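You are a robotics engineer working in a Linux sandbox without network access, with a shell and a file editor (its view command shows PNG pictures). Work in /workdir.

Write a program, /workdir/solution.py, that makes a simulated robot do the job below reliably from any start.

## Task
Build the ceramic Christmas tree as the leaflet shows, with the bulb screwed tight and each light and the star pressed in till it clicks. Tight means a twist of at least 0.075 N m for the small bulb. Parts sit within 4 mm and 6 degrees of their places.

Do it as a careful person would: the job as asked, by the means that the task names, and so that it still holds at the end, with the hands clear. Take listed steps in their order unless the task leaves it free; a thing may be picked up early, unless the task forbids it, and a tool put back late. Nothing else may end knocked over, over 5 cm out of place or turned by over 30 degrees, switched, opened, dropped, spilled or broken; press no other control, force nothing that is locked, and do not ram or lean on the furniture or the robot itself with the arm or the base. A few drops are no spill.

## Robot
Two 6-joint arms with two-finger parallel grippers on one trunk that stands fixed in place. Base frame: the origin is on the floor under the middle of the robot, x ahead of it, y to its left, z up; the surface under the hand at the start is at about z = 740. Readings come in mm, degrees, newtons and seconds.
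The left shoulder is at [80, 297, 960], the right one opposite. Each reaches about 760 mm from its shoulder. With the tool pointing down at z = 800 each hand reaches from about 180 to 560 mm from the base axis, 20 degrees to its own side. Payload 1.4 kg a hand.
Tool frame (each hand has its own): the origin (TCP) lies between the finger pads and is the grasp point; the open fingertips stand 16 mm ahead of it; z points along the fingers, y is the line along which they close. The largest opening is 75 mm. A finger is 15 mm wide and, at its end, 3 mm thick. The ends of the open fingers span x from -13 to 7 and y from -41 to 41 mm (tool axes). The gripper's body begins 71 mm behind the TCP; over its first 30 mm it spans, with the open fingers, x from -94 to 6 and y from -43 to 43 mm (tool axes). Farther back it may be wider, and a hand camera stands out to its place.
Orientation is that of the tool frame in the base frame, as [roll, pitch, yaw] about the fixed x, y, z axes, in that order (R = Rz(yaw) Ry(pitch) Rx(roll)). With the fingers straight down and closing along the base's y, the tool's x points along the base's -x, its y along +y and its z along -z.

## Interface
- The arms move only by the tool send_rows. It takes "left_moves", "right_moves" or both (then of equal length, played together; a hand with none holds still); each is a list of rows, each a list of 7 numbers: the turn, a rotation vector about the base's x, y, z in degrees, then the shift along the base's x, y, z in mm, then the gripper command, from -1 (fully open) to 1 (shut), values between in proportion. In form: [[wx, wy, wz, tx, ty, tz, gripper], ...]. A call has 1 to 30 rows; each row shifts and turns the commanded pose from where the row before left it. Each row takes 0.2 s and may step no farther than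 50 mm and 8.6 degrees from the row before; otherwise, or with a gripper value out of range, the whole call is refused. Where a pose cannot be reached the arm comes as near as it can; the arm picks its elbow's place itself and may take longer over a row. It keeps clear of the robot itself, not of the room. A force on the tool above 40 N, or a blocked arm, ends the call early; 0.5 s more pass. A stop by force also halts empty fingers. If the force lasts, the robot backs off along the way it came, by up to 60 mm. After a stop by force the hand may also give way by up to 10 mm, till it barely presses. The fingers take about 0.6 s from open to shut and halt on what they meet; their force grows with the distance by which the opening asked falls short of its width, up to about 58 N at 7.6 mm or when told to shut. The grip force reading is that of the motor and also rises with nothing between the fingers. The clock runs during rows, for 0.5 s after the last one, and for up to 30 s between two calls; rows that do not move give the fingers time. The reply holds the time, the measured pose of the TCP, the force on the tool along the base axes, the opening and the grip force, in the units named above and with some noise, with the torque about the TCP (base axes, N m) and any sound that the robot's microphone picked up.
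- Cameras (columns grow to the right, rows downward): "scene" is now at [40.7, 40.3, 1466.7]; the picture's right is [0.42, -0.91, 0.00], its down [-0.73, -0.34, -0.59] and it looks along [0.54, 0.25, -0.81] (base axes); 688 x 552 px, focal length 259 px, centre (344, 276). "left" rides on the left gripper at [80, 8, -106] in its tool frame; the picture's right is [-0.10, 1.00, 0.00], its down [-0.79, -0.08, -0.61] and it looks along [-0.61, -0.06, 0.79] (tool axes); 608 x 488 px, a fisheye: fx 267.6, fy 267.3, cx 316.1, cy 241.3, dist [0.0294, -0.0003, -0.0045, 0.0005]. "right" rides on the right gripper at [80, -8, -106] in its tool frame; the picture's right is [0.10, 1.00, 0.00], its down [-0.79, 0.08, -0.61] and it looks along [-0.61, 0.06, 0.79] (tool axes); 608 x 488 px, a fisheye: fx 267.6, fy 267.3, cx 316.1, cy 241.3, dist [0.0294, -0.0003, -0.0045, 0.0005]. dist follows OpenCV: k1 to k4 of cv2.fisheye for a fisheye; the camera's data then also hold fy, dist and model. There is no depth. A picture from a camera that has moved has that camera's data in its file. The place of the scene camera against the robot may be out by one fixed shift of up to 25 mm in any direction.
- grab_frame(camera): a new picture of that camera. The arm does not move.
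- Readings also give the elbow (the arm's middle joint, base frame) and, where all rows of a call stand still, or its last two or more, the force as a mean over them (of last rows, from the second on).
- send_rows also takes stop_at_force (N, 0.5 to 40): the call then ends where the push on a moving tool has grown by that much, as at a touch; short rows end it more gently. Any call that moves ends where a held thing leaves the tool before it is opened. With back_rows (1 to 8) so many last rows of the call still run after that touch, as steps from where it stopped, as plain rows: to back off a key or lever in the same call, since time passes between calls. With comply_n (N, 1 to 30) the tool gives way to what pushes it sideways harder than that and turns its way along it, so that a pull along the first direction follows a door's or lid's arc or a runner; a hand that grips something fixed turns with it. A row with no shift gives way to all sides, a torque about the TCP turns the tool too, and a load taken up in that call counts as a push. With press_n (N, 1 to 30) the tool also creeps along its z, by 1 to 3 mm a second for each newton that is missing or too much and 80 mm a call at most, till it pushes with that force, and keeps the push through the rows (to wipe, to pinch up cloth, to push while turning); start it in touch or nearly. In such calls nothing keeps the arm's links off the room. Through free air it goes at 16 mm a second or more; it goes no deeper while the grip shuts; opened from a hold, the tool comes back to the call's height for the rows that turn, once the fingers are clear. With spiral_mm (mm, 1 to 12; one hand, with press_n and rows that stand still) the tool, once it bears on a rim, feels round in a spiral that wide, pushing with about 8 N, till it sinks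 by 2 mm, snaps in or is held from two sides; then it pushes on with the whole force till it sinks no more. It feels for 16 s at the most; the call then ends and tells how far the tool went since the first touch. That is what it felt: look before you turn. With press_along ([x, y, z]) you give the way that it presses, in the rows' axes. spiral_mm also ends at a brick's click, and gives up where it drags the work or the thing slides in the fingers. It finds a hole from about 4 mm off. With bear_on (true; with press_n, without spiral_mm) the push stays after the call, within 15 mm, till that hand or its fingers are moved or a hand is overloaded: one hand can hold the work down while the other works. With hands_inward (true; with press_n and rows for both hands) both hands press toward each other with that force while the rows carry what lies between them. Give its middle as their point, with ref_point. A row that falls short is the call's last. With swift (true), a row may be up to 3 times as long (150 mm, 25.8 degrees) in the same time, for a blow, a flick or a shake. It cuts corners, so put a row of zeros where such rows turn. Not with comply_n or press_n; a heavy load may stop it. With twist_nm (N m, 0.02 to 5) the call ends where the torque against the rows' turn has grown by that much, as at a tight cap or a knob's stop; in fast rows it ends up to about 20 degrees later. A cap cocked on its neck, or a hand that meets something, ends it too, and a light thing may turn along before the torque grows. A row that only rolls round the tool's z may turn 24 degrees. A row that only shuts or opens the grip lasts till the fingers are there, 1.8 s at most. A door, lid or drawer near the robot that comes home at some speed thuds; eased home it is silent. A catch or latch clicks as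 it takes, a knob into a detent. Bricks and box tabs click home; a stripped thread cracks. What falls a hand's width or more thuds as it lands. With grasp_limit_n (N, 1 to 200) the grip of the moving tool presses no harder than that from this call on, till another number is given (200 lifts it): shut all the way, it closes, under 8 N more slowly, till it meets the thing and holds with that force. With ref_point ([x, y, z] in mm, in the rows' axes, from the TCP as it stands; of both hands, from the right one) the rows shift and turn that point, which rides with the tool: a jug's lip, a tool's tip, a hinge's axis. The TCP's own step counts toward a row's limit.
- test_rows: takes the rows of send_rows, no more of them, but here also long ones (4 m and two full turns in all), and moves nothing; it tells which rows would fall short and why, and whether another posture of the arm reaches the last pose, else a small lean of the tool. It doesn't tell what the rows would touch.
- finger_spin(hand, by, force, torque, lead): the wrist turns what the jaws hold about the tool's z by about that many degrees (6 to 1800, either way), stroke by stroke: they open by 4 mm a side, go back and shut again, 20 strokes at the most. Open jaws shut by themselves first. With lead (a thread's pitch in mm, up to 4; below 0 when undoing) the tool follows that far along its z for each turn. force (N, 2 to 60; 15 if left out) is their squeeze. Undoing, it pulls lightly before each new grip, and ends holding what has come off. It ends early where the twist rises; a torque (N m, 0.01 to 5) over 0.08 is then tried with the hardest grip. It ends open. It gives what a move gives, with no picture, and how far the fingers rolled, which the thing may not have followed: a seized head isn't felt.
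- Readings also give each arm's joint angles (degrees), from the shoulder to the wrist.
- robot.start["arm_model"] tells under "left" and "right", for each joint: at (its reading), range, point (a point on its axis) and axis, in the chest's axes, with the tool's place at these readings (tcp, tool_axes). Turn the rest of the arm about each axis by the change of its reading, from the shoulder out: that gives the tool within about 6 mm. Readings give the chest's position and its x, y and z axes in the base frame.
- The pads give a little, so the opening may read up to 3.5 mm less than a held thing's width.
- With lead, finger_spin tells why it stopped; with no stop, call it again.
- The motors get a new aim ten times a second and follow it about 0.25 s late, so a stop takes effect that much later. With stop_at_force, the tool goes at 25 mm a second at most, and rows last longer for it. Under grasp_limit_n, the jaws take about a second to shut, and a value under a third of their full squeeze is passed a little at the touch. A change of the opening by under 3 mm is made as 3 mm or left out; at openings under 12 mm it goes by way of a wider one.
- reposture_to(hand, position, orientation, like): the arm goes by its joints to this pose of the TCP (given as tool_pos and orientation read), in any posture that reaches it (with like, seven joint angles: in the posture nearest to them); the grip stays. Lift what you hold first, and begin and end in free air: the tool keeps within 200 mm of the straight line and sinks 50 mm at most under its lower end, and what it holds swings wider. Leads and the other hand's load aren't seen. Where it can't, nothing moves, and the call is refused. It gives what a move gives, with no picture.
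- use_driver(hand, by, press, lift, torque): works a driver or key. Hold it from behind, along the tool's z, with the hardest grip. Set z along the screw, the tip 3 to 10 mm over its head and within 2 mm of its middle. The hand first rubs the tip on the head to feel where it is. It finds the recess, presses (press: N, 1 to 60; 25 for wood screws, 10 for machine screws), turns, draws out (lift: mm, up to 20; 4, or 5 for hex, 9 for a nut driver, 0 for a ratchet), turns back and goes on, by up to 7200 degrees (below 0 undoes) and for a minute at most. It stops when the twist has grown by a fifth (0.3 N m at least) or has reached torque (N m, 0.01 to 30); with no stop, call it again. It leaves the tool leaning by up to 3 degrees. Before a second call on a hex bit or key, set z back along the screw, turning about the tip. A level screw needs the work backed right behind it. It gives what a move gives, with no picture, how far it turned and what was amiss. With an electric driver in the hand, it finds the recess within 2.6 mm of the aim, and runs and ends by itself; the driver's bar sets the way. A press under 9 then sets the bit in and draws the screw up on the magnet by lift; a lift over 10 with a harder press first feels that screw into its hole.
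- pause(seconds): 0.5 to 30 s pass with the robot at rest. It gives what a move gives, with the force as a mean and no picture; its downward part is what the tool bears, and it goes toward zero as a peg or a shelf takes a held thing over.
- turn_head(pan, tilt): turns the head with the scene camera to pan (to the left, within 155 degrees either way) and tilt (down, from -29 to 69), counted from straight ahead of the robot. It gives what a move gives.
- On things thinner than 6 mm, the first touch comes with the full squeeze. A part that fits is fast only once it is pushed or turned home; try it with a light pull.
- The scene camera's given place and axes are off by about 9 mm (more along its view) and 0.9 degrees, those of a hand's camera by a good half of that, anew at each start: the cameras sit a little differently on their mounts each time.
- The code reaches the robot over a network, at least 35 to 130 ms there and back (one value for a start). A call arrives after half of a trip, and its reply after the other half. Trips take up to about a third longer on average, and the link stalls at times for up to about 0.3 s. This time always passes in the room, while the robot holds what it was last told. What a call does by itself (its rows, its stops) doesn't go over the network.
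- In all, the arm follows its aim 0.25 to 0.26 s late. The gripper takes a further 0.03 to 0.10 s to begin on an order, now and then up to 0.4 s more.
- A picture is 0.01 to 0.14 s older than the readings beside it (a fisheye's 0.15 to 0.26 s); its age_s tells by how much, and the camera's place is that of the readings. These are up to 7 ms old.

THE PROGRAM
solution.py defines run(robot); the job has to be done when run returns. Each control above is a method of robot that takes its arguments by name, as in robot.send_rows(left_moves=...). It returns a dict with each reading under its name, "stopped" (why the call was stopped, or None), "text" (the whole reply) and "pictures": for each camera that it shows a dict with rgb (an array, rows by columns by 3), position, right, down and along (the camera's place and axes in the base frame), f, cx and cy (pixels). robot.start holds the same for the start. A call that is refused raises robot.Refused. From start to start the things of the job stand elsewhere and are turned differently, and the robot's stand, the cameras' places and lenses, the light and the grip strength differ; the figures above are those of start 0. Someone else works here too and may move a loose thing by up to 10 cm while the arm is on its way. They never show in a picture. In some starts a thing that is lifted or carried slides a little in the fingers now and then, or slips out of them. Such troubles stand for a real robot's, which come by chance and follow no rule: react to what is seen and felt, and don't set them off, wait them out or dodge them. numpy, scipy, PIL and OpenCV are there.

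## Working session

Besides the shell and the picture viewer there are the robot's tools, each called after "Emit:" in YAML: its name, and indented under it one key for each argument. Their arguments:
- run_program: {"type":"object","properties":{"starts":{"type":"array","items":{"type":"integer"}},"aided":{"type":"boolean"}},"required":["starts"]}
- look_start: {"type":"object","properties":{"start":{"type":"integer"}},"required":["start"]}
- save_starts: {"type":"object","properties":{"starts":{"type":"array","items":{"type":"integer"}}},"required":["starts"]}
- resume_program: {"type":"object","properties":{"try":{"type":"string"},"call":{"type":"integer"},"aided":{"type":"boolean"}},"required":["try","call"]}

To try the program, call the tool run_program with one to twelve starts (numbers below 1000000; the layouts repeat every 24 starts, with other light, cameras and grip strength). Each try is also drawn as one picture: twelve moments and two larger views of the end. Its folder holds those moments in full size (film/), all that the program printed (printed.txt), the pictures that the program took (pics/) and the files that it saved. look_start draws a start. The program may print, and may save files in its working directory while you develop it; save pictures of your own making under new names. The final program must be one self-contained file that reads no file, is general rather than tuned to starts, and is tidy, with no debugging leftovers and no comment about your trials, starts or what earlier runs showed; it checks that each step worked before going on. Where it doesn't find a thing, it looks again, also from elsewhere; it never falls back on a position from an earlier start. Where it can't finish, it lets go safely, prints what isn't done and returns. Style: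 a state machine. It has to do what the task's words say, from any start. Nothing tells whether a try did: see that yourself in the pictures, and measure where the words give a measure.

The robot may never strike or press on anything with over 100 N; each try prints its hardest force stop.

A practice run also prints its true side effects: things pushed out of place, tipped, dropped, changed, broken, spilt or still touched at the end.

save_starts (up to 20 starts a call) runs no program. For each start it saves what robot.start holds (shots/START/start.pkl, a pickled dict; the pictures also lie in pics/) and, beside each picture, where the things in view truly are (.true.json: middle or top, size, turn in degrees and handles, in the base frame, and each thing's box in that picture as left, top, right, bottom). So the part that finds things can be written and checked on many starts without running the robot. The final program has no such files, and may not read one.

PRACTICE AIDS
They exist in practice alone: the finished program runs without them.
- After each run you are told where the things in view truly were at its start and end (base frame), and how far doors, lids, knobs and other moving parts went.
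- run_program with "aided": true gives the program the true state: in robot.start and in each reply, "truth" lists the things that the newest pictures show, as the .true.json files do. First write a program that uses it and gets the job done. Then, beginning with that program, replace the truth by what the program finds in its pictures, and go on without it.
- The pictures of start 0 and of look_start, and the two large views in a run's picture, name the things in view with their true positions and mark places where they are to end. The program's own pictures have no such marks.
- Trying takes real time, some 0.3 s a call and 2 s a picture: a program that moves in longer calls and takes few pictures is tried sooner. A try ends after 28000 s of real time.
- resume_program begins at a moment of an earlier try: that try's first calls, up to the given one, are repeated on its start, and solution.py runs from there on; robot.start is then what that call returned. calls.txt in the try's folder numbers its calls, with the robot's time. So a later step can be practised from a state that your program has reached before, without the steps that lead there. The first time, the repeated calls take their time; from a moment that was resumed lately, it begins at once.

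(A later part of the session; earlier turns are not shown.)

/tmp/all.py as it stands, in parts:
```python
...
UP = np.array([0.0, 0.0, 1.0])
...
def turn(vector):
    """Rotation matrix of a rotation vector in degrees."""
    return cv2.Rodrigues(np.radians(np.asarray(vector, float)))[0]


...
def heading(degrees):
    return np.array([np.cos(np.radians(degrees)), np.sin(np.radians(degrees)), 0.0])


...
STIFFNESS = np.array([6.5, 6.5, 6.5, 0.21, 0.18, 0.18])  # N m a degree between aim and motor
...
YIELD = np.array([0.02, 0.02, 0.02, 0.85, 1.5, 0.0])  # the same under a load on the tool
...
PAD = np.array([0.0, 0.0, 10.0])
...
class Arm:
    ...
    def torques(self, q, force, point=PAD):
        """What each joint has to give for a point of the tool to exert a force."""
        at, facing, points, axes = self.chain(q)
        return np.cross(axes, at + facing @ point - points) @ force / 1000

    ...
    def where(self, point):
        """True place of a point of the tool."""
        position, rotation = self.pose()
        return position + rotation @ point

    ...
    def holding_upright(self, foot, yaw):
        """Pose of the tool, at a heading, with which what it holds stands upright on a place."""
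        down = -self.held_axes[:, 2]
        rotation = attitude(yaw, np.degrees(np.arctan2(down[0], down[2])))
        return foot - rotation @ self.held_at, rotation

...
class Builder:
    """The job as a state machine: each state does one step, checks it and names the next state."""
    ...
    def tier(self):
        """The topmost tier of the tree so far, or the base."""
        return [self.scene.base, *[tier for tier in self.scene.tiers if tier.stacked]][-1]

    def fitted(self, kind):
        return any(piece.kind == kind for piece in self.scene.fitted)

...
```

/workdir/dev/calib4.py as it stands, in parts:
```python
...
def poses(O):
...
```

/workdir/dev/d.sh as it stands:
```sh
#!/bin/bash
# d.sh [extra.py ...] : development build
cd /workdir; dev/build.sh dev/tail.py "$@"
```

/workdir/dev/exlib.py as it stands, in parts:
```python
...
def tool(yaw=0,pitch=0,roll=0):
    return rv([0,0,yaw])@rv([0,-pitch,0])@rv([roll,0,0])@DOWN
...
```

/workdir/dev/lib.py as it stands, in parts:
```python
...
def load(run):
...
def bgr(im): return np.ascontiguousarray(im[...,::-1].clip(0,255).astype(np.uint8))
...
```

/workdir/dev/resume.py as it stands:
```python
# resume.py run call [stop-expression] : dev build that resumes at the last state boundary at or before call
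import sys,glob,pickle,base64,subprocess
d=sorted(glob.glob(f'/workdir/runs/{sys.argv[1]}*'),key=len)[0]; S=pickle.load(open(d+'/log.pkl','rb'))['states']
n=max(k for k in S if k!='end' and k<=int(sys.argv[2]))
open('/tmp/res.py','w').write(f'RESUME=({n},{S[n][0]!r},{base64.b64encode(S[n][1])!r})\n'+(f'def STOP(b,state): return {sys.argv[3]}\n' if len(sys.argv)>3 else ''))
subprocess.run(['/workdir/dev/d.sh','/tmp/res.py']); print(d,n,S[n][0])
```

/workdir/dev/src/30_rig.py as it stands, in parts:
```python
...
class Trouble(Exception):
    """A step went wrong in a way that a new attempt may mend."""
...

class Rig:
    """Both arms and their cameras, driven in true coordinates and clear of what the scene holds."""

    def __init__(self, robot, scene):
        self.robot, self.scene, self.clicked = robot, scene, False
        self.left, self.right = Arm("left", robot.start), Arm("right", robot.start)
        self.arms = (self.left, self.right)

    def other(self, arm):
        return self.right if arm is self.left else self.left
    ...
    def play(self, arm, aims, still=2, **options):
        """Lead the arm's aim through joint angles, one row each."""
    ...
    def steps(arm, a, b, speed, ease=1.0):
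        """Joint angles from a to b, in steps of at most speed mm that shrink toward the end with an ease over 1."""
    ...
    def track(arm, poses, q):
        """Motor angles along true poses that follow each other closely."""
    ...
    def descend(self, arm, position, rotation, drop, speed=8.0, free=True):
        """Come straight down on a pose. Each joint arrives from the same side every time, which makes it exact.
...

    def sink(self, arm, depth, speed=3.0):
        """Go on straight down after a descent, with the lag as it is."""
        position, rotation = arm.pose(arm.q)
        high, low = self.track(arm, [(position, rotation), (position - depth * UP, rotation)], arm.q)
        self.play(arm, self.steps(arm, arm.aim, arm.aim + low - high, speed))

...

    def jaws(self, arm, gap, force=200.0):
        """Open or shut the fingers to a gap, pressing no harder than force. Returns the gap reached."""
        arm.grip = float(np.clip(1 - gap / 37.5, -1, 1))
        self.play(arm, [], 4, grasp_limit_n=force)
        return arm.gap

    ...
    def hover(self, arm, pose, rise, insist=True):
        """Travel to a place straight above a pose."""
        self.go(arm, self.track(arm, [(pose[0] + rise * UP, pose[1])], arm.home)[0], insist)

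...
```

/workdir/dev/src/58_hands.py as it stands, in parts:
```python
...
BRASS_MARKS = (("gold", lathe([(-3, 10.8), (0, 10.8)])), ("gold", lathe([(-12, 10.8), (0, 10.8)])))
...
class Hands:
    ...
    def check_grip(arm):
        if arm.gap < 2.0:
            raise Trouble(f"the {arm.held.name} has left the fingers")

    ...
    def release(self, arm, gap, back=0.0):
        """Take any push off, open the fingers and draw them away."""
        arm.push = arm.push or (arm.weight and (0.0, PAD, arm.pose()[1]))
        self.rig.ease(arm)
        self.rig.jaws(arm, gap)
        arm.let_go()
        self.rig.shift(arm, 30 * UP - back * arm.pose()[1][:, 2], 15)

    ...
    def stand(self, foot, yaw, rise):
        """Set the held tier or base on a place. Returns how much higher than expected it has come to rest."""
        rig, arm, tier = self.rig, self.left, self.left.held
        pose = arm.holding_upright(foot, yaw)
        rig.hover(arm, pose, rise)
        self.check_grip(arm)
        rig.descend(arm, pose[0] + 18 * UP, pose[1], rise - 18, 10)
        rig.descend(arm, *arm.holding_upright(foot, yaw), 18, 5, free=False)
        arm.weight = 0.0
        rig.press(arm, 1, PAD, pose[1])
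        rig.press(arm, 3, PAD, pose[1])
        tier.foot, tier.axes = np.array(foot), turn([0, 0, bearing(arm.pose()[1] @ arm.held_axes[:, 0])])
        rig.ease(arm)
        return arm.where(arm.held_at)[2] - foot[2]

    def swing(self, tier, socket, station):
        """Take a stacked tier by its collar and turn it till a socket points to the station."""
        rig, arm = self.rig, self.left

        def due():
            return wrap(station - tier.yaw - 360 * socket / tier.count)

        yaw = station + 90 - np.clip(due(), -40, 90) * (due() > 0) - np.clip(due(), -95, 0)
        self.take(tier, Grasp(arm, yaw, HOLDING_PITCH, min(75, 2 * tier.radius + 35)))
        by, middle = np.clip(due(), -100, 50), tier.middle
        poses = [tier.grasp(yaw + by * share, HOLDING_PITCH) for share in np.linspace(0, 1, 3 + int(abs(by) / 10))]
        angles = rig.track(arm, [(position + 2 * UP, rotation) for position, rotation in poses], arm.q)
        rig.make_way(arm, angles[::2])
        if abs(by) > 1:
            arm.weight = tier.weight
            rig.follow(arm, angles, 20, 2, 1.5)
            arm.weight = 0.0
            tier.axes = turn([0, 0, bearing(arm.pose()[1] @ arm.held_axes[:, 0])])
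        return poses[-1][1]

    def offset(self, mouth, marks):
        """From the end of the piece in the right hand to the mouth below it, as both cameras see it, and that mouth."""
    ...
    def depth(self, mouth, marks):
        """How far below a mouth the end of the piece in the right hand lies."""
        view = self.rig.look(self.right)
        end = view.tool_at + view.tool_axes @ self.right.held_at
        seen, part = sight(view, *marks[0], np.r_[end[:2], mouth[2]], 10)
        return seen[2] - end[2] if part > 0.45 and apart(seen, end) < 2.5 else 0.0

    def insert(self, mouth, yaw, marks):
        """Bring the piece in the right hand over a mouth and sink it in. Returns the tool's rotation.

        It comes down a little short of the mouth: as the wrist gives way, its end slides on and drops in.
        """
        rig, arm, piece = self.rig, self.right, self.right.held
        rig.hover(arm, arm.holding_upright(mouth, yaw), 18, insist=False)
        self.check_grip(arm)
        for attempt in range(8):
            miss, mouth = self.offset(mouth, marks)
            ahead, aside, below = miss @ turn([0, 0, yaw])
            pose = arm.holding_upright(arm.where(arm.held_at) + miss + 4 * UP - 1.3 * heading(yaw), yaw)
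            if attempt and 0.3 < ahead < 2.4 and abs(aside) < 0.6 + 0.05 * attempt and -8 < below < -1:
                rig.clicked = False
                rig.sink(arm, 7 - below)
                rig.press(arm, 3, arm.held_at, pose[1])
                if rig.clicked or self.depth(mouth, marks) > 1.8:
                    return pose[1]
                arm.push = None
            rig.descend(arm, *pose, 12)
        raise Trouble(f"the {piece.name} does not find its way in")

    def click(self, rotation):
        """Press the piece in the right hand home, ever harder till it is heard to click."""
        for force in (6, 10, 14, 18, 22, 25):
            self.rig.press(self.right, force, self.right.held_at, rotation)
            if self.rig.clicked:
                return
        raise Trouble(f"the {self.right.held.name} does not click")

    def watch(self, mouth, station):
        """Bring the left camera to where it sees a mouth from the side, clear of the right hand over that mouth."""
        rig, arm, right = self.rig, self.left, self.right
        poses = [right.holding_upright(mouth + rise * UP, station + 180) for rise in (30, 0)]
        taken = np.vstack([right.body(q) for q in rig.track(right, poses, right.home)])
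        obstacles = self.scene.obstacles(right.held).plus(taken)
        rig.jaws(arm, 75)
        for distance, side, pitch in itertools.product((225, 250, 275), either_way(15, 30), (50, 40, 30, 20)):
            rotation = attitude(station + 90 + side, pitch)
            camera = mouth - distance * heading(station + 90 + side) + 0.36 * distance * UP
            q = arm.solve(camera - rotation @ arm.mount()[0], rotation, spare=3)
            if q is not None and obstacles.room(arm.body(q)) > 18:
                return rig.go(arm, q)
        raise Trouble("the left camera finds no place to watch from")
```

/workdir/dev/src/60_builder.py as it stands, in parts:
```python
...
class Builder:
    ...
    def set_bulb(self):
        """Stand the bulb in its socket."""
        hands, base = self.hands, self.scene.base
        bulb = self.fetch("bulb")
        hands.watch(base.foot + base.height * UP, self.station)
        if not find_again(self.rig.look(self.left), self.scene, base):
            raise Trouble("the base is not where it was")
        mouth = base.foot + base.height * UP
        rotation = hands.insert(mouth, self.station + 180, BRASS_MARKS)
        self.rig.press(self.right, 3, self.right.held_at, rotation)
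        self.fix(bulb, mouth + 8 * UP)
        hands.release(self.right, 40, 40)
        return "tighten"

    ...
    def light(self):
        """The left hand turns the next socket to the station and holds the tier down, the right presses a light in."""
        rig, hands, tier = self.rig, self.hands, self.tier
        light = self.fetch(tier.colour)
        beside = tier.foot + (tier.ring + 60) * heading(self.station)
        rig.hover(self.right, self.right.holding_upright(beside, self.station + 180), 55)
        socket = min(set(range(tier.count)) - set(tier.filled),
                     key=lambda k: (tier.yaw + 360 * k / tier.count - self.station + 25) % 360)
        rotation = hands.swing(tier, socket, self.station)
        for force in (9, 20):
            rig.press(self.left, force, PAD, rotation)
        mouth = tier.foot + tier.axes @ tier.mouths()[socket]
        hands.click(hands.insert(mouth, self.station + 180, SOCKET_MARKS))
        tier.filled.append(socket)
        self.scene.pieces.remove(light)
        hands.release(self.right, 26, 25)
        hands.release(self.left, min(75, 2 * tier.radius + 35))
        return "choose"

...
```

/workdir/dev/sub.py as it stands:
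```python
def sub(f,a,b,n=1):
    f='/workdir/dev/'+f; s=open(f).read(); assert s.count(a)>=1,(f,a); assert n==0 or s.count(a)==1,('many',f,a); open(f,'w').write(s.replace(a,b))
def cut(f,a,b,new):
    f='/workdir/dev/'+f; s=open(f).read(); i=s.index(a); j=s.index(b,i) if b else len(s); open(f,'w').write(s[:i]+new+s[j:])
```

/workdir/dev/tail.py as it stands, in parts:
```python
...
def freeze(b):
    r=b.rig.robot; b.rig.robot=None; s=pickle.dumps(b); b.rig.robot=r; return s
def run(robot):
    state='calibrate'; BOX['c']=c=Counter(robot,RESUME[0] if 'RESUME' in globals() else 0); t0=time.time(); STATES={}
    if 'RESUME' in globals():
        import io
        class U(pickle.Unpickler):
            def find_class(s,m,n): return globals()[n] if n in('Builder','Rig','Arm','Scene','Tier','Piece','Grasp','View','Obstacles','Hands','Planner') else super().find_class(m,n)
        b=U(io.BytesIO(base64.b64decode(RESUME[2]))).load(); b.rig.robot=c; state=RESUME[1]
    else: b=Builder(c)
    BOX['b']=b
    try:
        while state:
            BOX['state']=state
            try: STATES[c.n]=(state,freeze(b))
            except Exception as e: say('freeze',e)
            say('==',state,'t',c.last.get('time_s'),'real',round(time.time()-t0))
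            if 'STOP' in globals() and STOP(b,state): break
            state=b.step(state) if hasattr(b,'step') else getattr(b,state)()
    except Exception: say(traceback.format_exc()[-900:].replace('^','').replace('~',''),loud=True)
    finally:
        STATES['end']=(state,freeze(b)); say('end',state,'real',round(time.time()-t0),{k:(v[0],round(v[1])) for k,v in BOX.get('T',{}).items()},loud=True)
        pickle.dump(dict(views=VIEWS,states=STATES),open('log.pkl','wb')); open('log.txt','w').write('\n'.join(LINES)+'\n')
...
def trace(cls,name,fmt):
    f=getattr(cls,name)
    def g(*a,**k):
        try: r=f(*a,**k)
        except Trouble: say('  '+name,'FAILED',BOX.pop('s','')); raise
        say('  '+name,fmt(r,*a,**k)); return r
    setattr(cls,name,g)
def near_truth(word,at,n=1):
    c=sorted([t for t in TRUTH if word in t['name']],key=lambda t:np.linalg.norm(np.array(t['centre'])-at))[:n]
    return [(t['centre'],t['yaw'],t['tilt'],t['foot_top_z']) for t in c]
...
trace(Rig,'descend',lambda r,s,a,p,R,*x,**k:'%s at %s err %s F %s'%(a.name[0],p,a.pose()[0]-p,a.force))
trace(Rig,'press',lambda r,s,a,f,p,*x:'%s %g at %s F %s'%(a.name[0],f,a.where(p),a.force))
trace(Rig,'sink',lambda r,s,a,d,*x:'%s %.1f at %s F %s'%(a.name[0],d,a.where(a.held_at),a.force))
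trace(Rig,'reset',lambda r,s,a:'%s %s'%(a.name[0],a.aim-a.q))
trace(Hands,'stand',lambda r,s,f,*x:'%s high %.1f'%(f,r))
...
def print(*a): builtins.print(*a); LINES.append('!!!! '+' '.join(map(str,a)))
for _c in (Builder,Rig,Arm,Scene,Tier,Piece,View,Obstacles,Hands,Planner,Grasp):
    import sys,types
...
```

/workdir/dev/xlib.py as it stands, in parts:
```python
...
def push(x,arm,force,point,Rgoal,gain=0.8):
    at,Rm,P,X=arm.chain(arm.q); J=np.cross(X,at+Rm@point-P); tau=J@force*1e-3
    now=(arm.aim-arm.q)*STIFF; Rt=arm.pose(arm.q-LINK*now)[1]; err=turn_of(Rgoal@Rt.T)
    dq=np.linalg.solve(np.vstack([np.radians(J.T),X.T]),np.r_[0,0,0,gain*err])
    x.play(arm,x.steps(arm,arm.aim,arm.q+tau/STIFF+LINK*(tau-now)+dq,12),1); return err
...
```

View /tmp/m.png

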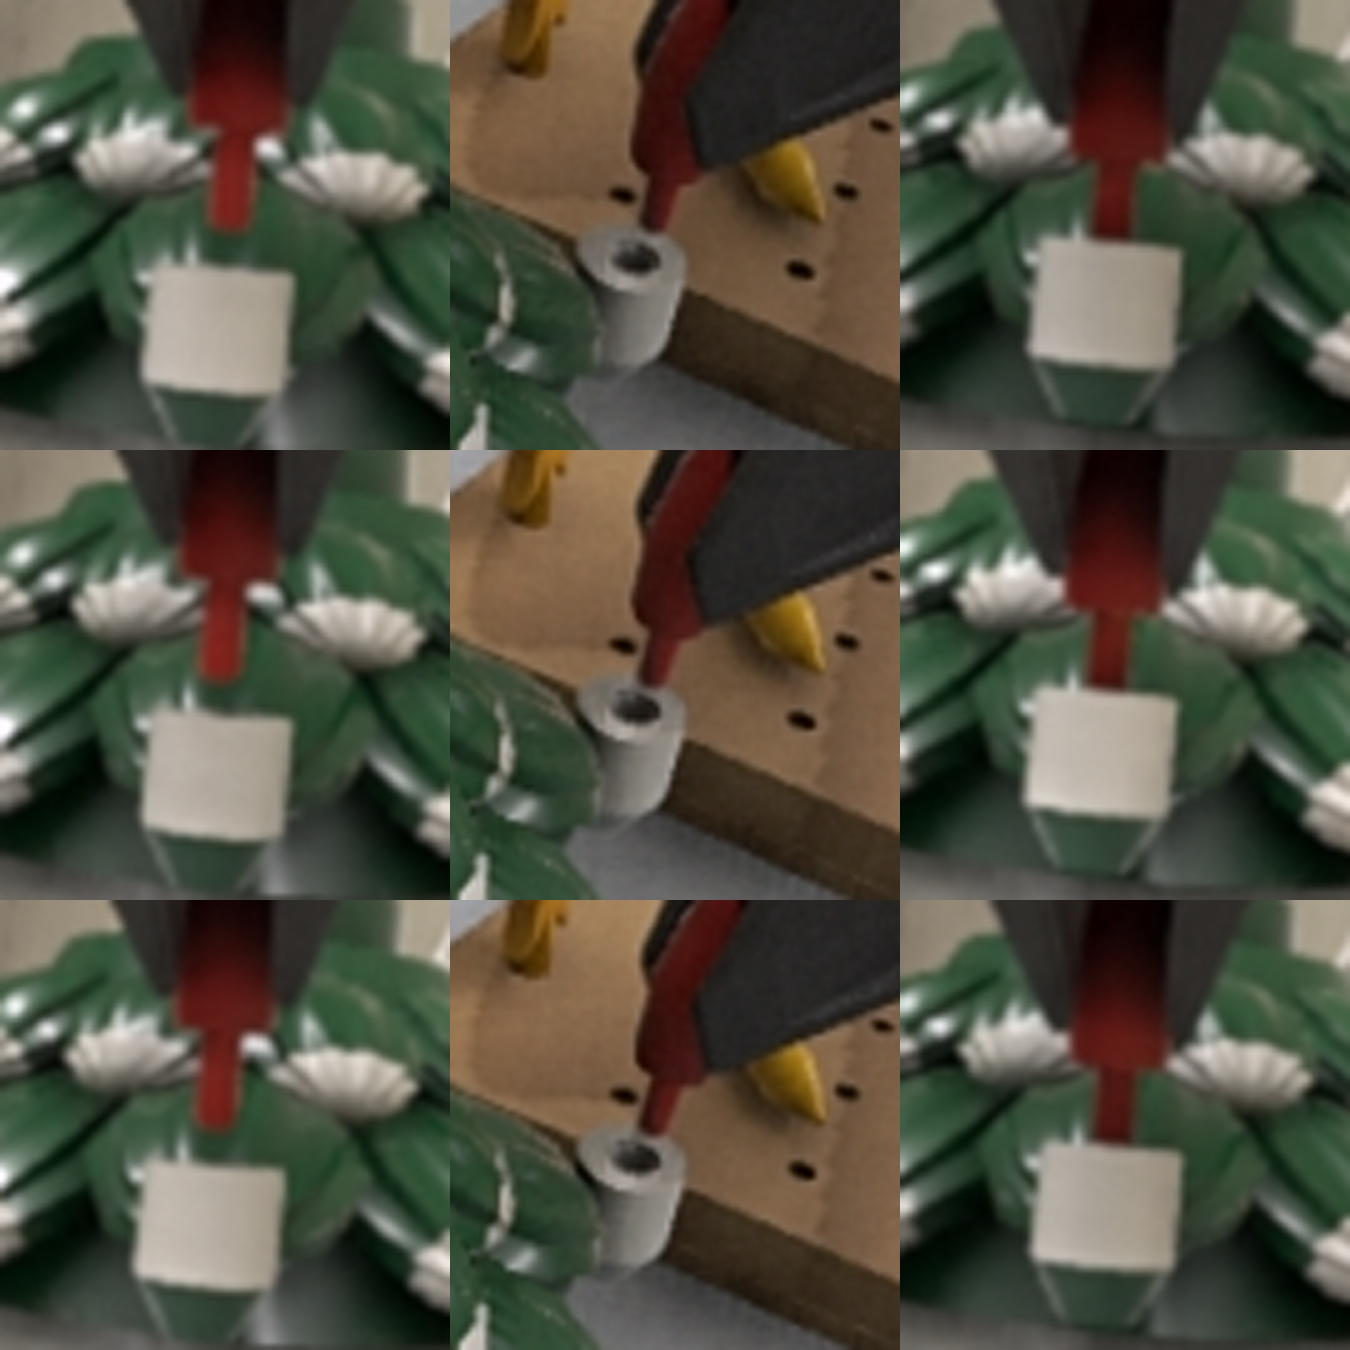

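```bash
cd /workdir/dev; cat > t.py <<'E'
from lib import *
b,V,S=load('036_start0')
for e in V.entries[-11:]:
    print(e['n'],e['arm'],[(t['centre'],t['yaw'],t['tilt'],t['foot_top_z']) for t in e['truth'] if ('red' in t['name'] and t['centre'][2]>790) or 'large' in t['name']])
print(b.right.held_at,b.right.held_axes,b.station)
print([t for t in V.entries[-1]['truth'] if 'red' in t['name'] and t['centre'][2]>790])
l=V[len(V)-2]
cv2.imwrite('/tmp/m.png',cv2.resize(bgr(l.rgb**0.7*6)[::-1,::-1][100:400,230:608],None,fx=3.5,fy=3.5,interpolation=cv2.INTER_CUBIC))
E
python3 t.py; cat ../runs/020_start0/printed.txt | cut -c1-200 | head -40
```

```text
254 right [([455.0, 203.0, 811.0], 113.0, 0, [775.0, 847.0]), ([399.0, 134.0, 823.0], 165.0, 1, [803.0, 843.0])]
255 left [([455.0, 203.0, 811.0], 113.0, 0, [775.0, 847.0]), ([399.0, 134.0, 823.0], 165.0, 1, [803.0, 843.0])]
257 right [([455.0, 203.0, 811.0], 113.0, 0, [775.0, 847.0]), ([401.0, 131.0, 823.0], 164.0, 1, [803.0, 843.0])]
258 left [([455.0, 203.0, 811.0], 113.0, 0, [775.0, 847.0]), ([401.0, 131.0, 823.0], 164.0, 1, [803.0, 843.0])]
261 right [([455.0, 203.0, 811.0], 113.0, 0, [775.0, 847.0]), ([402.0, 133.0, 817.0], 165.0, 0, [797.0, 837.0])]
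263 right [([455.0, 203.0, 811.0], 113.0, 0, [775.0, 847.0]), ([400.0, 132.0, 823.0], 165.0, 2, [803.0, 843.0])]
264 left [([455.0, 203.0, 811.0], 113.0, 0, [775.0, 847.0]), ([400.0, 132.0, 823.0], 165.0, 1, [802.0, 843.0])]
267 right [([455.0, 203.0, 811.0], 113.0, 0, [775.0, 847.0]), ([401.0, 132.0, 817.0], 165.0, 3, [797.0, 838.0])]
269 right [([455.0, 203.0, 811.0], 113.0, 0, [775.0, 847.0]), ([400.0, 131.0, 823.0], 165.0, 4, [803.0, 844.0])]
270 left [([455.0, 203.0, 811.0], 113.0, 0, [775.0, 847.0]), ([400.0, 131.0, 823.0], 165.0, 4, [803.0, 844.0])]
273 right [([455.0, 204.0, 811.0], 113.0, 0, [775.0, 847.0]), ([401.0, 132.0, 817.0], 165.0, 5, [797.0, 838.0])]
[18.99  0.02 22.69] [[-0.43  0.   -0.9 ]
 [-0.01  1.    0.01]
 [ 0.9   0.01 -0.43]] -129.08191067131187
[{'name': 'red peg light', 'centre': [401.0, 132.0, 817.0], 'size': [12.0, 12.0, 40.0], 'yaw': 165.0, 'tilt': 5, 'foot_top_z': [797.0, 838.0]}]
4 [1.  0.9 2.4] [-0.09 -0.75 -6.83] [ 0.08 -0.3   0.06]
4 [ 0.6 -0.4  2.6] [ 0.31 -0.85 -6.63] [-0.48  0.21  0.02]
7 [-0.1  1.2  4. ] [-0.25 -1.49 -8.36] [-0.46  0.2   0.02]
10 [2.7 2.4 5.7] [ -0.8   -3.87 -11.16] [-0.45  0.22 -0.02]
  FOUND red peg light [411.0, 173.0, 813.0] -128.0 2 [793.0, 834.0]
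13 [ 1.4  1.3 10.8] [ -1.62  -5.26 -14.18] [-0.02 -0.02  0.03]
  TEXT heard: snap
16 [ 0.9  2.7 12.5] [ -3.82  -8.03 -19.49] [-0.26  0.23 -0.02]
19 [ 0.5  3.1 18.5] [ -5.44  -9.82 -22.97] [ 0.56 -0.32 -0.07]
  FOUND red peg light [409.0, 171.0, 808.0] -128.0 7 [787.0, 829.0]
22 [-0.5  0.7 21.2] [ -5.7  -10.97 -25.8 ] [ 0.27 -0.04  0.  ]
25 [ 0.7  3.2 21.9] [ -6.63 -12.5  -30.19] [0.11 0.24 0.06]
28 [-1.5  0.  27. ] [ -7.04 -13.65 -31.93] [0.49 0.07 0.01]
  FOUND red peg light [410.0, 171.0, 808.0] -129.0 7 [787.0, 828.0]
  STOP stopped in row 1 (right hand): the arm was blocked; the commanded pose is now the measured one
3 [-3.3 -4.   5.4] [  2.29  -0.27 -13.54] [-0.03  0.18  0.14]
  FOUND red peg light [412.0, 174.0, 808.0] -128.0 3 [787.0, 828.0]
6 [-1.1 -2.7  1.4] [  2.71   0.61 -11.56] [-0.28  0.28  0.2 ]
  FOUND red peg light [412.0, 174.0, 808.0] -128.0 4 [788.0, 828.0]
```

View /tmp/m.png

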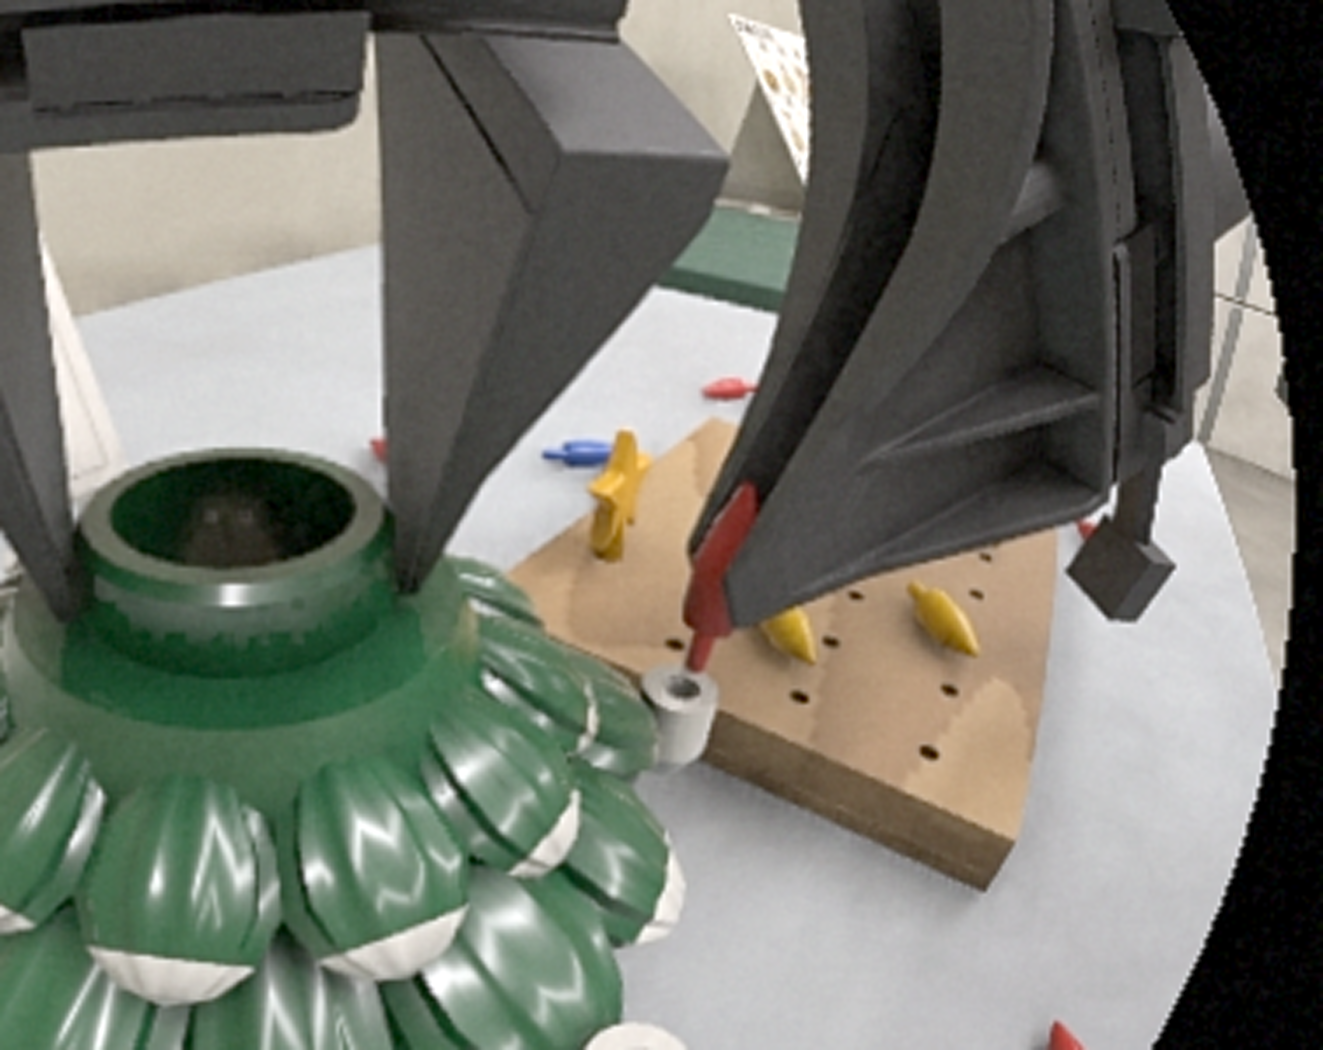

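```bash
cd /workdir/dev
cat > t.py <<'E'
from sub import *
cut('src/30_rig.py','    def sink(self','    def jaws(self','''    def drive(self, arm, point, stages, speed=10.0):
        """Go through stages of a shift from where the push began and a downward force on a point of the tool.

        The aim runs ahead by what motors and links give under that force, so the tool keeps its line and its lean.
        """
        if arm.push is None:
            arm.push = Push(arm.q.copy(), arm.aim - arm.q, point, np.zeros(3))
        position, rotation = arm.pose(arm.push.start)
        aims = [arm.aim]
        for by, force in stages:
            begin, q = self.track(arm, [(position, rotation), (position + by, rotation)], arm.push.start)
            goal = arm.push.start + arm.push.lag + q - begin
            goal += arm.torques(q, -force * UP, point) * (1 / STIFFNESS + YIELD)
            aims += self.steps(arm, aims[-1], goal, speed if force > 5 or not force else 4.0)
        arm.push = arm.push._replace(by=np.array(by))
        self.play(arm, aims[1:], 1)

    def press(self, arm, force, point=PAD):
        """Bear down on a point of the tool just where it has come to stand."""
        arm.push = Push(arm.q - YIELD * (arm.aim - arm.q) * STIFFNESS, 0.0, point, np.zeros(3))
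        self.drive(arm, point, [(np.zeros(3), force)])

    def ease(self, arm):
        """Take a push off."""
        if arm.push:
            self.drive(arm, arm.push.point, [(arm.push.by, 0)], 15.0)
        arm.push = None

''')
sub('src/30_rig.py','''class Rig:
''','''Push = collections.namedtuple("Push", "start lag point by")


class Rig:
''')
cut('src/58_hands.py','    def insert(self','    def watch(self','''    def insert(self, mouth, yaw, marks):
        """Bring the piece in the right hand over a mouth and sink it in. Returns the way to that mouth.

        It comes down a little short of the mouth and slides on under a light push, till it drops in.
        """
        rig, arm, piece, short = self.rig, self.right, self.right.held, -heading(yaw)
        rig.hover(arm, arm.holding_upright(mouth, yaw), 18, insist=False)
        self.check_grip(arm)
        for attempt in range(8):
            miss, mouth = self.offset(mouth, marks)
            ahead, aside, below = miss @ turn([0, 0, yaw])
            pose = arm.holding_upright(arm.where(arm.held_at) + miss + 4 * UP + short, yaw)
            if attempt and -0.2 < ahead < 2.2 and abs(aside) < 0.6 + 0.05 * attempt and -8 < below < -1:
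                rig.clicked = False
                rig.drive(arm, arm.held_at, [(miss + short + 0.5 * UP, 0.1), (miss + short - 0.5 * UP, 3),
                                             (miss + 0.3 * short - 6 * UP, 3)])
                if rig.clicked or self.depth(mouth, marks) > 3:
                    return miss
                rig.ease(arm)
            rig.descend(arm, *pose, 12)
        raise Trouble(f"the {piece.name} does not find its way in")

    def click(self, way):
        """Press the piece in the right hand home, ever harder till it is heard to click."""
        for stages in ([(7, 11), (10, 16)], [(12, 19)], [(13, 22)], [(15, 22)]):
            self.rig.drive(self.right, self.right.held_at, [(way - depth * UP, force) for depth, force in stages])
            if self.rig.clicked:
                return
        raise Trouble(f"the {self.right.held.name} does not click")

''')
sub('src/58_hands.py','''        arm.push = arm.push or (arm.weight and (0.0, PAD, arm.pose()[1]))
        self.rig.ease(arm)
''','''        self.rig.ease(arm)
''')
sub('src/58_hands.py','''        rig.press(arm, 1, PAD, pose[1])
        rig.press(arm, 3, PAD, pose[1])
''','''        rig.press(arm, 1)
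        rig.press(arm, 3)
''')
sub('src/58_hands.py','''        return poses[-1][1]
''','')
sub('src/60_builder.py','''        rotation = hands.insert(mouth, self.station + 180, BRASS_MARKS)
        self.rig.press(self.right, 3, self.right.held_at, rotation)
''','''        hands.insert(mouth, self.station + 180, BRASS_MARKS)
''')
sub('src/60_builder.py','rotation = hands.swing','hands.swing')
sub('src/60_builder.py','rig.press(self.left, force, PAD, rotation)','rig.press(self.left, force)')
cut('tail.py',"trace(Rig,'press'","trace(Rig,'reset'","""trace(Rig,'drive',lambda r,s,a,p,st,*x:'%s %s %g at %s F %s %s'%(a.name[0],st[-1][0],st[-1][1],a.where(p),a.force,near_truth(a.held.name.split()[0],a.where(p)) if a.held else ''))
""")
sub('tail.py',"Planner,Grasp):","Planner,Grasp,Push):")
sub('tail.py',"'Piece','Grasp'","'Piece','Push','Grasp'")
sub('lib.py',"Planner,Grasp):","Planner,Grasp,Push):")
E
python3 t.py; python3 resume.py 032_start0 231 "len(b.scene.tiers[0].filled)>=3"
```

```text
/workdir/runs/032_start0 231 light
```

Emit:
resume_program:
  try: "032_start0"
  call: 231
  aided: true

```text
start 0: the program ran to its end; ended at 733 s after 109 calls; force stops 0; side effects: none; picture: runs/037_start0/film.png
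truly, at the start (base frame, mm): tree base middle [464.0, 243.0, 763.0], turned -87.0 degrees; large tree tier middle [435.0, 441.0, 776.0], turned -180.0 degrees; middle tree tier middle [317.0, 671.0, 773.0], turned 151.0 degrees; small tree tier middle [595.0, 642.0, 781.0], turned -55.0 degrees; small bulb middle [274.0, -16.0, 751.0], turned -138.0 degrees; red peg light middle [292.0, -171.0, 746.0], turned -46.0 degrees; red peg light middle [588.0, -11.0, 746.0], turned -21.0 degrees; red peg light middle [282.0, 133.0, 746.0], turned -61.0 degrees; red peg light middle [391.0, 132.0, 746.0], turned -155.0 degrees; red peg light middle [507.0, -215.0, 746.0], turned 58.0 degrees; yellow peg light middle [264.0, 220.0, 746.0], turned -22.0 degrees; yellow peg light middle [577.0, 218.0, 746.0], turned -156.0 degrees; yellow peg light middle [478.0, 112.0, 746.0], turned 149.0 degrees; yellow peg light middle [368.0, -179.0, 746.0], turned 52.0 degrees; yellow peg light middle [543.0, 124.0, 746.0], turned -164.0 degrees; blue peg light middle [340.0, 228.0, 746.0], turned -150.0 degrees
truly, at the end (base frame, mm): tree base middle [454.0, 204.0, 763.0], turned -90.0 degrees; large tree tier middle [455.0, 203.0, 811.0], turned -8.0 degrees; middle tree tier middle [317.0, 671.0, 773.0], turned 151.0 degrees; red peg light middle [368.0, 215.0, 808.0], turned 166.0 degrees; red peg light middle [588.0, -11.0, 746.0], turned -21.0 degrees; red peg light middle [401.0, 133.0, 808.0], turned -131.0 degrees; red peg light middle [422.0, 284.0, 808.0], turned 34.0 degrees; red peg light middle [507.0, -215.0, 746.0], turned 58.0 degrees; yellow peg light middle [264.0, 220.0, 746.0], turned -22.0 degrees; yellow peg light middle [355.0, -6.0, 765.0], turned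 -140.0 degrees; yellow peg light middle [400.0, 34.0, 765.0], turned 44.0 degrees; blue peg light middle [527.0, -73.0, 746.0], turned -132.0 degrees; blue peg light middle [235.0, 97.0, 746.0], turned -69.0 degrees; star middle [465.0, 22.0, 776.0], turned -90.0 degrees; peg block middle [400.0, -29.0, 749.0], turned -90.0 degrees; leaflet middle [765.0, 283.0, 873.0], turned -92.0 degrees
 340 end choose real 464 {'send_rows': (79, 405), 'grab_frame': (30, 54)}
```

```bash
cd /workdir; cat runs/037_start0/log.txt | cut -c1-200 | tail -n +10 | grep -v "jaws"
```

```text
 243   again large tier True [466.9 196.9 840.6] d [-0.3  0.7 -1.4] yaw -39.0 -0.1 [([453.0, 204.0, 811.0], 142.0, 0, [775.0, 847.0])]
 244   descend l at [462.7 197.6 849.7] err [ 0.5  1.2 -0.5] F [ 0.4 -1.   1.2]
 247   drive l [0. 0. 0.] 9 at [464.  199.4 840.9] F [ 2.5 -1.3  9.7] [([455.0, 203.0, 811.0], 113.0, 0, [775.0, 847.0])]
 248   drive l [0. 0. 0.] 20 at [462.1 200.4 839.5] F [ 1.6 -0.2 19.1] [([455.0, 203.0, 811.0], 113.0, 0, [775.0, 847.0])]
 251   offset miss [  1.1  -3.5 -11.4] mouth [414.7 125.2 797.5]  w [ 3.7 -2.4  0.7] 0.95 | d [ 3.1 -1.4  2.8] 1.00 | r [-0.2  0.1 -5.4] 0.92 | r [-0.1  0.1 -0.2] 0.68
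 252   descend r at [406.4 114.7 829.8] err [-0.4  0.9  0.6] F [-0.1 -0.5  1. ]
 254   offset miss [ 0.3 -0.6 -4.2] mouth [414.5 125.4 798.1]  w [-0.2  0.2  0.6] 0.98 | d [-0.3 -0.8  1. ] 1.00 | r [-0.1  0.1  0.2] 0.95 | r [ 0.3 -0.2  0.4] 0.67
 255   drive r [  0.5  -0.4 -10.2] 3 at [414.8 124.2 791.6] F [-0.4 -0.6  4.2] [([401.0, 132.0, 814.0], 154.0, 3, [794.0, 834.0])]
 256   depth 4.9 ['w [ 0.2 -0.1  1.2] 0.98']
 257    TEXT heard: snap
 257   drive r [  0.6  -0.1 -14.2] 16 at [410.5 119.2 777.4] F [ 4.4  6.9 12.4] [([401.0, 132.0, 808.0], 154.0, 3, [788.0, 828.0])]
 258   drive r [  0.6  -0.1 -14.2] 0 at [414.7 125.2 787.4] F [ 3.9  3.4 -2.5] [([401.0, 132.0, 808.0], 154.0, 3, [788.0, 828.0])]
 261   drive l [0. 0. 0.] 0 at [464.7 199.2 841.9] F [-2.  -0.1  0.4] [([455.0, 203.0, 811.0], 113.0, 0, [775.0, 847.0])]
 263 == choose t 609.9 real 124
 263 == light t 609.9 real 124
 263  take red light [ 299.3 -175.6  745.9] right -47 -35 28.7
 266   again red light True [ 297.4 -175.1  745.9] d [-1.9  0.6  0. ] yaw -47.0 0.2 [([292.0, -171.0, 746.0], -46.0, 90, [740.0, 752.0])]
 268   descend r at [ 303.7 -181.8  756.7] err [-0.5  0.1  1.5] F [ 0.2 -2.3  6.1]
 270   lift r gap 10.6 F [ 0.3  0.1 -0.6]
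 272  take large tier [466.9 196.9 840.6] left 21 25 75
 274   again large tier True [468.7 196.1 841.1] d [ 1.7 -0.8  0.5] yaw -68.1 0.8 [([455.0, 203.0, 811.0], 113.0, 0, [775.0, 847.0])]
 275   descend l at [464.7 194.6 850.2] err [-1.   0.5 -0.2] F [0.1 0.5 0.7]
 278   drive l [0. 0. 0.] 9 at [467.4 197.5 841.1] F [-1.1 -0.1  5.7] [([455.0, 203.0, 811.0], 52.0, 0, [775.0, 847.0])]
 279   drive l [0. 0. 0.] 20 at [465.7 198.9 839.3] F [-0.2 -0.9 19.9] [([455.0, 203.0, 811.0], 52.0, 0, [775.0, 847.0])]
 282   offset miss [  0.9  -3.1 -16.5] mouth [414.4 125.7 797.3]  w [ 1.4 -1.  -0.1] 0.97 | d [1.  0.1 0.2] 1.00 | r [-0.2 -0.  -0.6] 0.83 | r [-0.7 -0.3  0.2] 0.68
 283   descend r at [406.8 116.5 829.3] err [ 0.   0.9 -1.2] F [-0.1 -0.1  0.4]
 285   offset miss [-0.4 -0.4 -1.8] mouth [414.3 126.  798.2]  w [-0.1  0.3  0.9] 0.89 | d [-0.2  0.2 -0.4] 1.00 | r [0. 0. 0.] 0.83 | r [ 0.  -0.9  1.2] 0.68
 286   descend r at [406.2 116.1 830.3] err [ 0.  -0.2 -0.2] F [-0.3 -1.2  1.9]
 288   offset miss [ 0.4 -0.1 -3.7] mouth [414.4 125.9 798.1]  w [ 0.1 -0.1 -0.1] 0.92 | d [-0.5  0.1 -0.3] 1.00 | r [-0.  -0.  -0.1] 0.83 | r [ 0.4 -0.2  0.4] 0.68
 289   drive r [ 0.2  0.  -9.7] 3 at [413.6 125.3 792.4] F [-1.8 -1.8  5.3] [([400.0, 133.0, 815.0], -135.0, 2, [795.0, 836.0])]
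 290   depth 2.9 ['w [-0.8  0.4 -0.6] 0.98']
 291   drive r [ 0.2  0.  -9.7] 0 at [414.1 125.9 792.7] F [-2.3 -2.8  1.4] [([400.0, 133.0, 815.0], -135.0, 2, [794.0, 835.0])]
 292   descend r at [406.  115.4 830.5] err [-1.1  0.2 -0.9] F [-1.3 -0.8  0.4]
 294   offset miss [ 2.3 -0.  -3.6] mouth [413.5 126.4 797.9]  w [-0.8  0.5 -0.2] 0.90 | d [-0.4  0.4 -0.7] 1.00 | r [0.  0.  0.1] 0.83 | r [-0.1 -0.6  0.8] 0.68
 295   descend r at [405.5 116.5 830. ] err [-0.4  0.4  0.5] F [0.6 0.1 0.8]
 297   offset miss [ 0.1 -0.2 -4.4] mouth [413.2 126.7 797.9]  w [-0.4  0.3  0.1] 0.90 | d [ 0.3  0.1 -0. ] 1.00 | r [0.  0.  0.1] 0.83 | r [ 0.4 -0.3  0.5] 0.69
 298   drive r [  0.   -0.3 -10.4] 3 at [412.7 125.1 791.2] F [ 0.5 -0.6  5.4] [([400.0, 133.0, 814.0], -135.0, 4, [794.0, 835.0])]
 299   depth 4.1 ['w [-0.7  0.4 -0.4] 0.94']
 300    TEXT heard: snap
 300   drive r [  0.2  -0.1 -14.4] 16 at [408.8 119.9 777.9] F [ 3.   5.5 12.6] [([400.0, 133.0, 808.0], -135.0, 3, [788.0, 828.0])]
 301   drive r [  0.2  -0.1 -14.4] 0 at [414.  125.9 786.5] F [-2.  -2.8  2.8] [([400.0, 133.0, 808.0], -135.0, 3, [788.0, 828.0])]
 304   drive l [0. 0. 0.] 0 at [468.5 197.  842.3] F [-1.5 -0.1 -2.6] [([455.0, 203.0, 811.0], 52.0, 0, [775.0, 847.0])]
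 306 == choose t 676.0 real 303
 306 == light t 676.0 real 303
 306  take red light [294.  129.3 745.9] right -62 -25 28.7
 309   again red light True [294.7 127.9 745.9] d [ 0.7 -1.4  0. ] yaw -62.8 -0.4 [([282.0, 133.0, 746.0], -61.0, 90, [740.0, 752.0])]
 311   descend r at [297.8 121.9 757.2] err [-0.2  0.2 -0.2] F [-0.3 -1.7  4.3]
 313   lift r gap 10.3 F [ 0.6  0.  -1.1]
 315  take large tier [468.7 196.1 841.1] left 21 25 75
 317   again large tier True [468.8 196.2 840.9] d [ 0.2  0.1 -0.2] yaw -129.3 -0.6 [([455.0, 203.0, 811.0], 52.0, 0, [775.0, 847.0])]
 318   descend l at [464.9 194.7 850. ] err [-0.4  0.2 -0.2] F [ 0.2 -0.3  0.3]
 321   drive l [0. 0. 0.] 9 at [467.  197.8 841.7] F [ 1.4 -2.6  6.7] [([455.0, 203.0, 811.0], -8.0, 0, [775.0, 847.0])]
 322   drive l [0. 0. 0.] 20 at [464.8 199.3 839.7] F [ 1.  -1.2 18.9] [([455.0, 203.0, 811.0], -8.0, 0, [775.0, 847.0])]
 325   offset miss [ -0.4  -2.3 -14.6] mouth [414.  126.3 797.6]  w [ 0.8 -0.5  0.5] 0.97 | d [ 1.5 -0.2  0.7] 1.00 | r [ 0.  -0.  -1.3] 0.86 | r [0.5 0.1 0. ] 0.66
 326   descend r at [405.7 115.9 828.3] err [ 0.3  0.2 -0.8] F [0.2 0.6 0.5]
 328   offset miss [ 0.5 -1.8 -2.9] mouth [415.5 125.2 797.9]  w [ 1.5 -1.   0.3] 0.98 | d [0.9 0.2 0. ] 1.00 | r [0.  0.  0.1] 0.85 | r [ 0.9 -0.1  0.5] 0.67
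 329   descend r at [407.  114.6 828.6] err [-0.5  0.4 -0.3] F [0.6 0.  0.6]
 331   offset miss [ 0.7 -0.6 -3.9] mouth [415.5 125.2 797.8]  w [-0.  -0.  -0.1] 0.98 | d [-0.6  0.4 -0.8] 1.00 | r [0. 0. 0.] 0.83 | r [ 1.1 -0.   0.4] 0.67
 332   drive r [ 0.7 -0.1 -9.9] 3 at [414.2 123.9 791.5] F [-1.7 -0.8  3.6] [([401.0, 133.0, 814.0], -130.0, 2, [794.0, 834.0])]
 333   depth 5.0 ['w [ 0.2 -0.1  1.3] 1.00']
 334    TEXT heard: snap
 334   drive r [  0.9   0.2 -13.9] 16 at [410.3 118.3 776.8] F [ 0.8  2.7 15.7] [([401.0, 133.0, 808.0], -131.0, 2, [788.0, 828.0])]
 335   drive r [  0.9   0.2 -13.9] 0 at [414.3 124.3 787.3] F [-1.6  0.2  0.9] [([401.0, 133.0, 808.0], -131.0, 2, [788.0, 828.0])]
 338   drive l [0. 0. 0.] 0 at [468.1 198.  842.6] F [-1.1 -1.1  1.1] [([455.0, 203.0, 811.0], -8.0, 0, [775.0, 847.0])]
 340 == choose t 733.1 real 464
 340 end choose real 464 {'send_rows': (79, 405), 'grab_frame': (30, 54)}
```

```bash
cd /workdir/dev; cat > t.py <<'E'
from sub import *
sub('src/58_hands.py','self.depth(mouth, marks) > 3:','self.depth(mouth, marks) > 2.4:')
sub('tail.py',"STATES['end']=(state,freeze(b));","STATES['end']=STATES[c.n]=(state,freeze(b)) if c.n not in STATES else STATES[c.n]; STATES['end']=(state,freeze(b));")
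E
python3 t.py; cat > ex/skip.py <<'E'

_choose=Builder.choose
def choose(s):
    r=_choose(s)
    if r=='light' and len(s.tier.filled)>=2: return 'stack' if s.tier is not s.scene.tiers[-1] else 'inspect' if s.fitted('star') else 'star'
    return r
Builder.choose=choose
E
python3 resume.py 037_start0 340; ./d.sh /tmp/res.py dev/ex/skip.py
```

```text
/workdir/runs/037_start0 340 choose
```

Emit:
resume_program:
  try: "037_start0"
  call: 340
  aided: true

```text
start 0: the program ran to its end; ended at 957 s after 120 calls; force stops 0; side effects: tree small is still touched; tree blue0 is still touched; picture: runs/038_start0/film.png
truly, at the start (base frame, mm): tree base middle [464.0, 243.0, 763.0], turned -87.0 degrees; large tree tier middle [435.0, 441.0, 776.0], turned -180.0 degrees; middle tree tier middle [317.0, 671.0, 773.0], turned 151.0 degrees; small tree tier middle [595.0, 642.0, 781.0], turned -55.0 degrees; small bulb middle [274.0, -16.0, 751.0], turned -138.0 degrees; red peg light middle [292.0, -171.0, 746.0], turned -46.0 degrees; red peg light middle [588.0, -11.0, 746.0], turned -21.0 degrees; red peg light middle [282.0, 133.0, 746.0], turned -61.0 degrees; red peg light middle [391.0, 132.0, 746.0], turned -155.0 degrees; red peg light middle [507.0, -215.0, 746.0], turned 58.0 degrees; yellow peg light middle [264.0, 220.0, 746.0], turned -22.0 degrees; yellow peg light middle [577.0, 218.0, 746.0], turned -156.0 degrees; yellow peg light middle [478.0, 112.0, 746.0], turned 149.0 degrees; yellow peg light middle [368.0, -179.0, 746.0], turned 52.0 degrees; yellow peg light middle [543.0, 124.0, 746.0], turned -164.0 degrees; blue peg light middle [340.0, 228.0, 746.0], turned -150.0 degrees
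truly, at the end (base frame, mm): tree base middle [454.0, 203.0, 763.0], turned -90.0 degrees; large tree tier middle [456.0, 204.0, 811.0], turned -7.0 degrees; middle tree tier middle [462.0, 206.0, 866.0], turned 18.0 degrees; small tree tier middle [455.0, 204.0, 926.0], turned -103.0 degrees; red peg light middle [368.0, 215.0, 808.0], turned 166.0 degrees; red peg light middle [588.0, -11.0, 746.0], turned -21.0 degrees; red peg light middle [658.0, -122.0, 746.0], turned -170.0 degrees; red peg light middle [402.0, 134.0, 808.0], turned -131.0 degrees; red peg light middle [422.0, 285.0, 808.0], turned 34.0 degrees; yellow peg light middle [264.0, 220.0, 746.0], turned -22.0 degrees; yellow peg light middle [417.0, 150.0, 866.0], turned -160.0 degrees; yellow peg light middle [393.0, 224.0, 866.0], turned 130.0 degrees; yellow peg light middle [368.0, -179.0, 746.0], turned 52.0 degrees; yellow peg light middle [405.0, 33.0, 765.0], turned -136.0 degrees; blue peg light middle [393.0, 119.0, 959.0], turned 146.0 degrees; blue peg light middle [527.0, -73.0, 746.0], turned -132.0 degrees
light: the small tier is not well in the fingers
 460 Traceback (most recent call last):
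  File "solution.py", line 1998, in run
    state=b.step(state) if hasattr(b,'step') else getattr(b,state)()
          
  File "solution.py", line 1706, in step
    following = getattr(self, state)()
  File "solution.py", line 1947, in recover
    raise RuntimeError("recover")
RuntimeError: recover

 460 end recover real 581 {'send_rows': (96, 532), 'grab_frame': (24, 45)}
```

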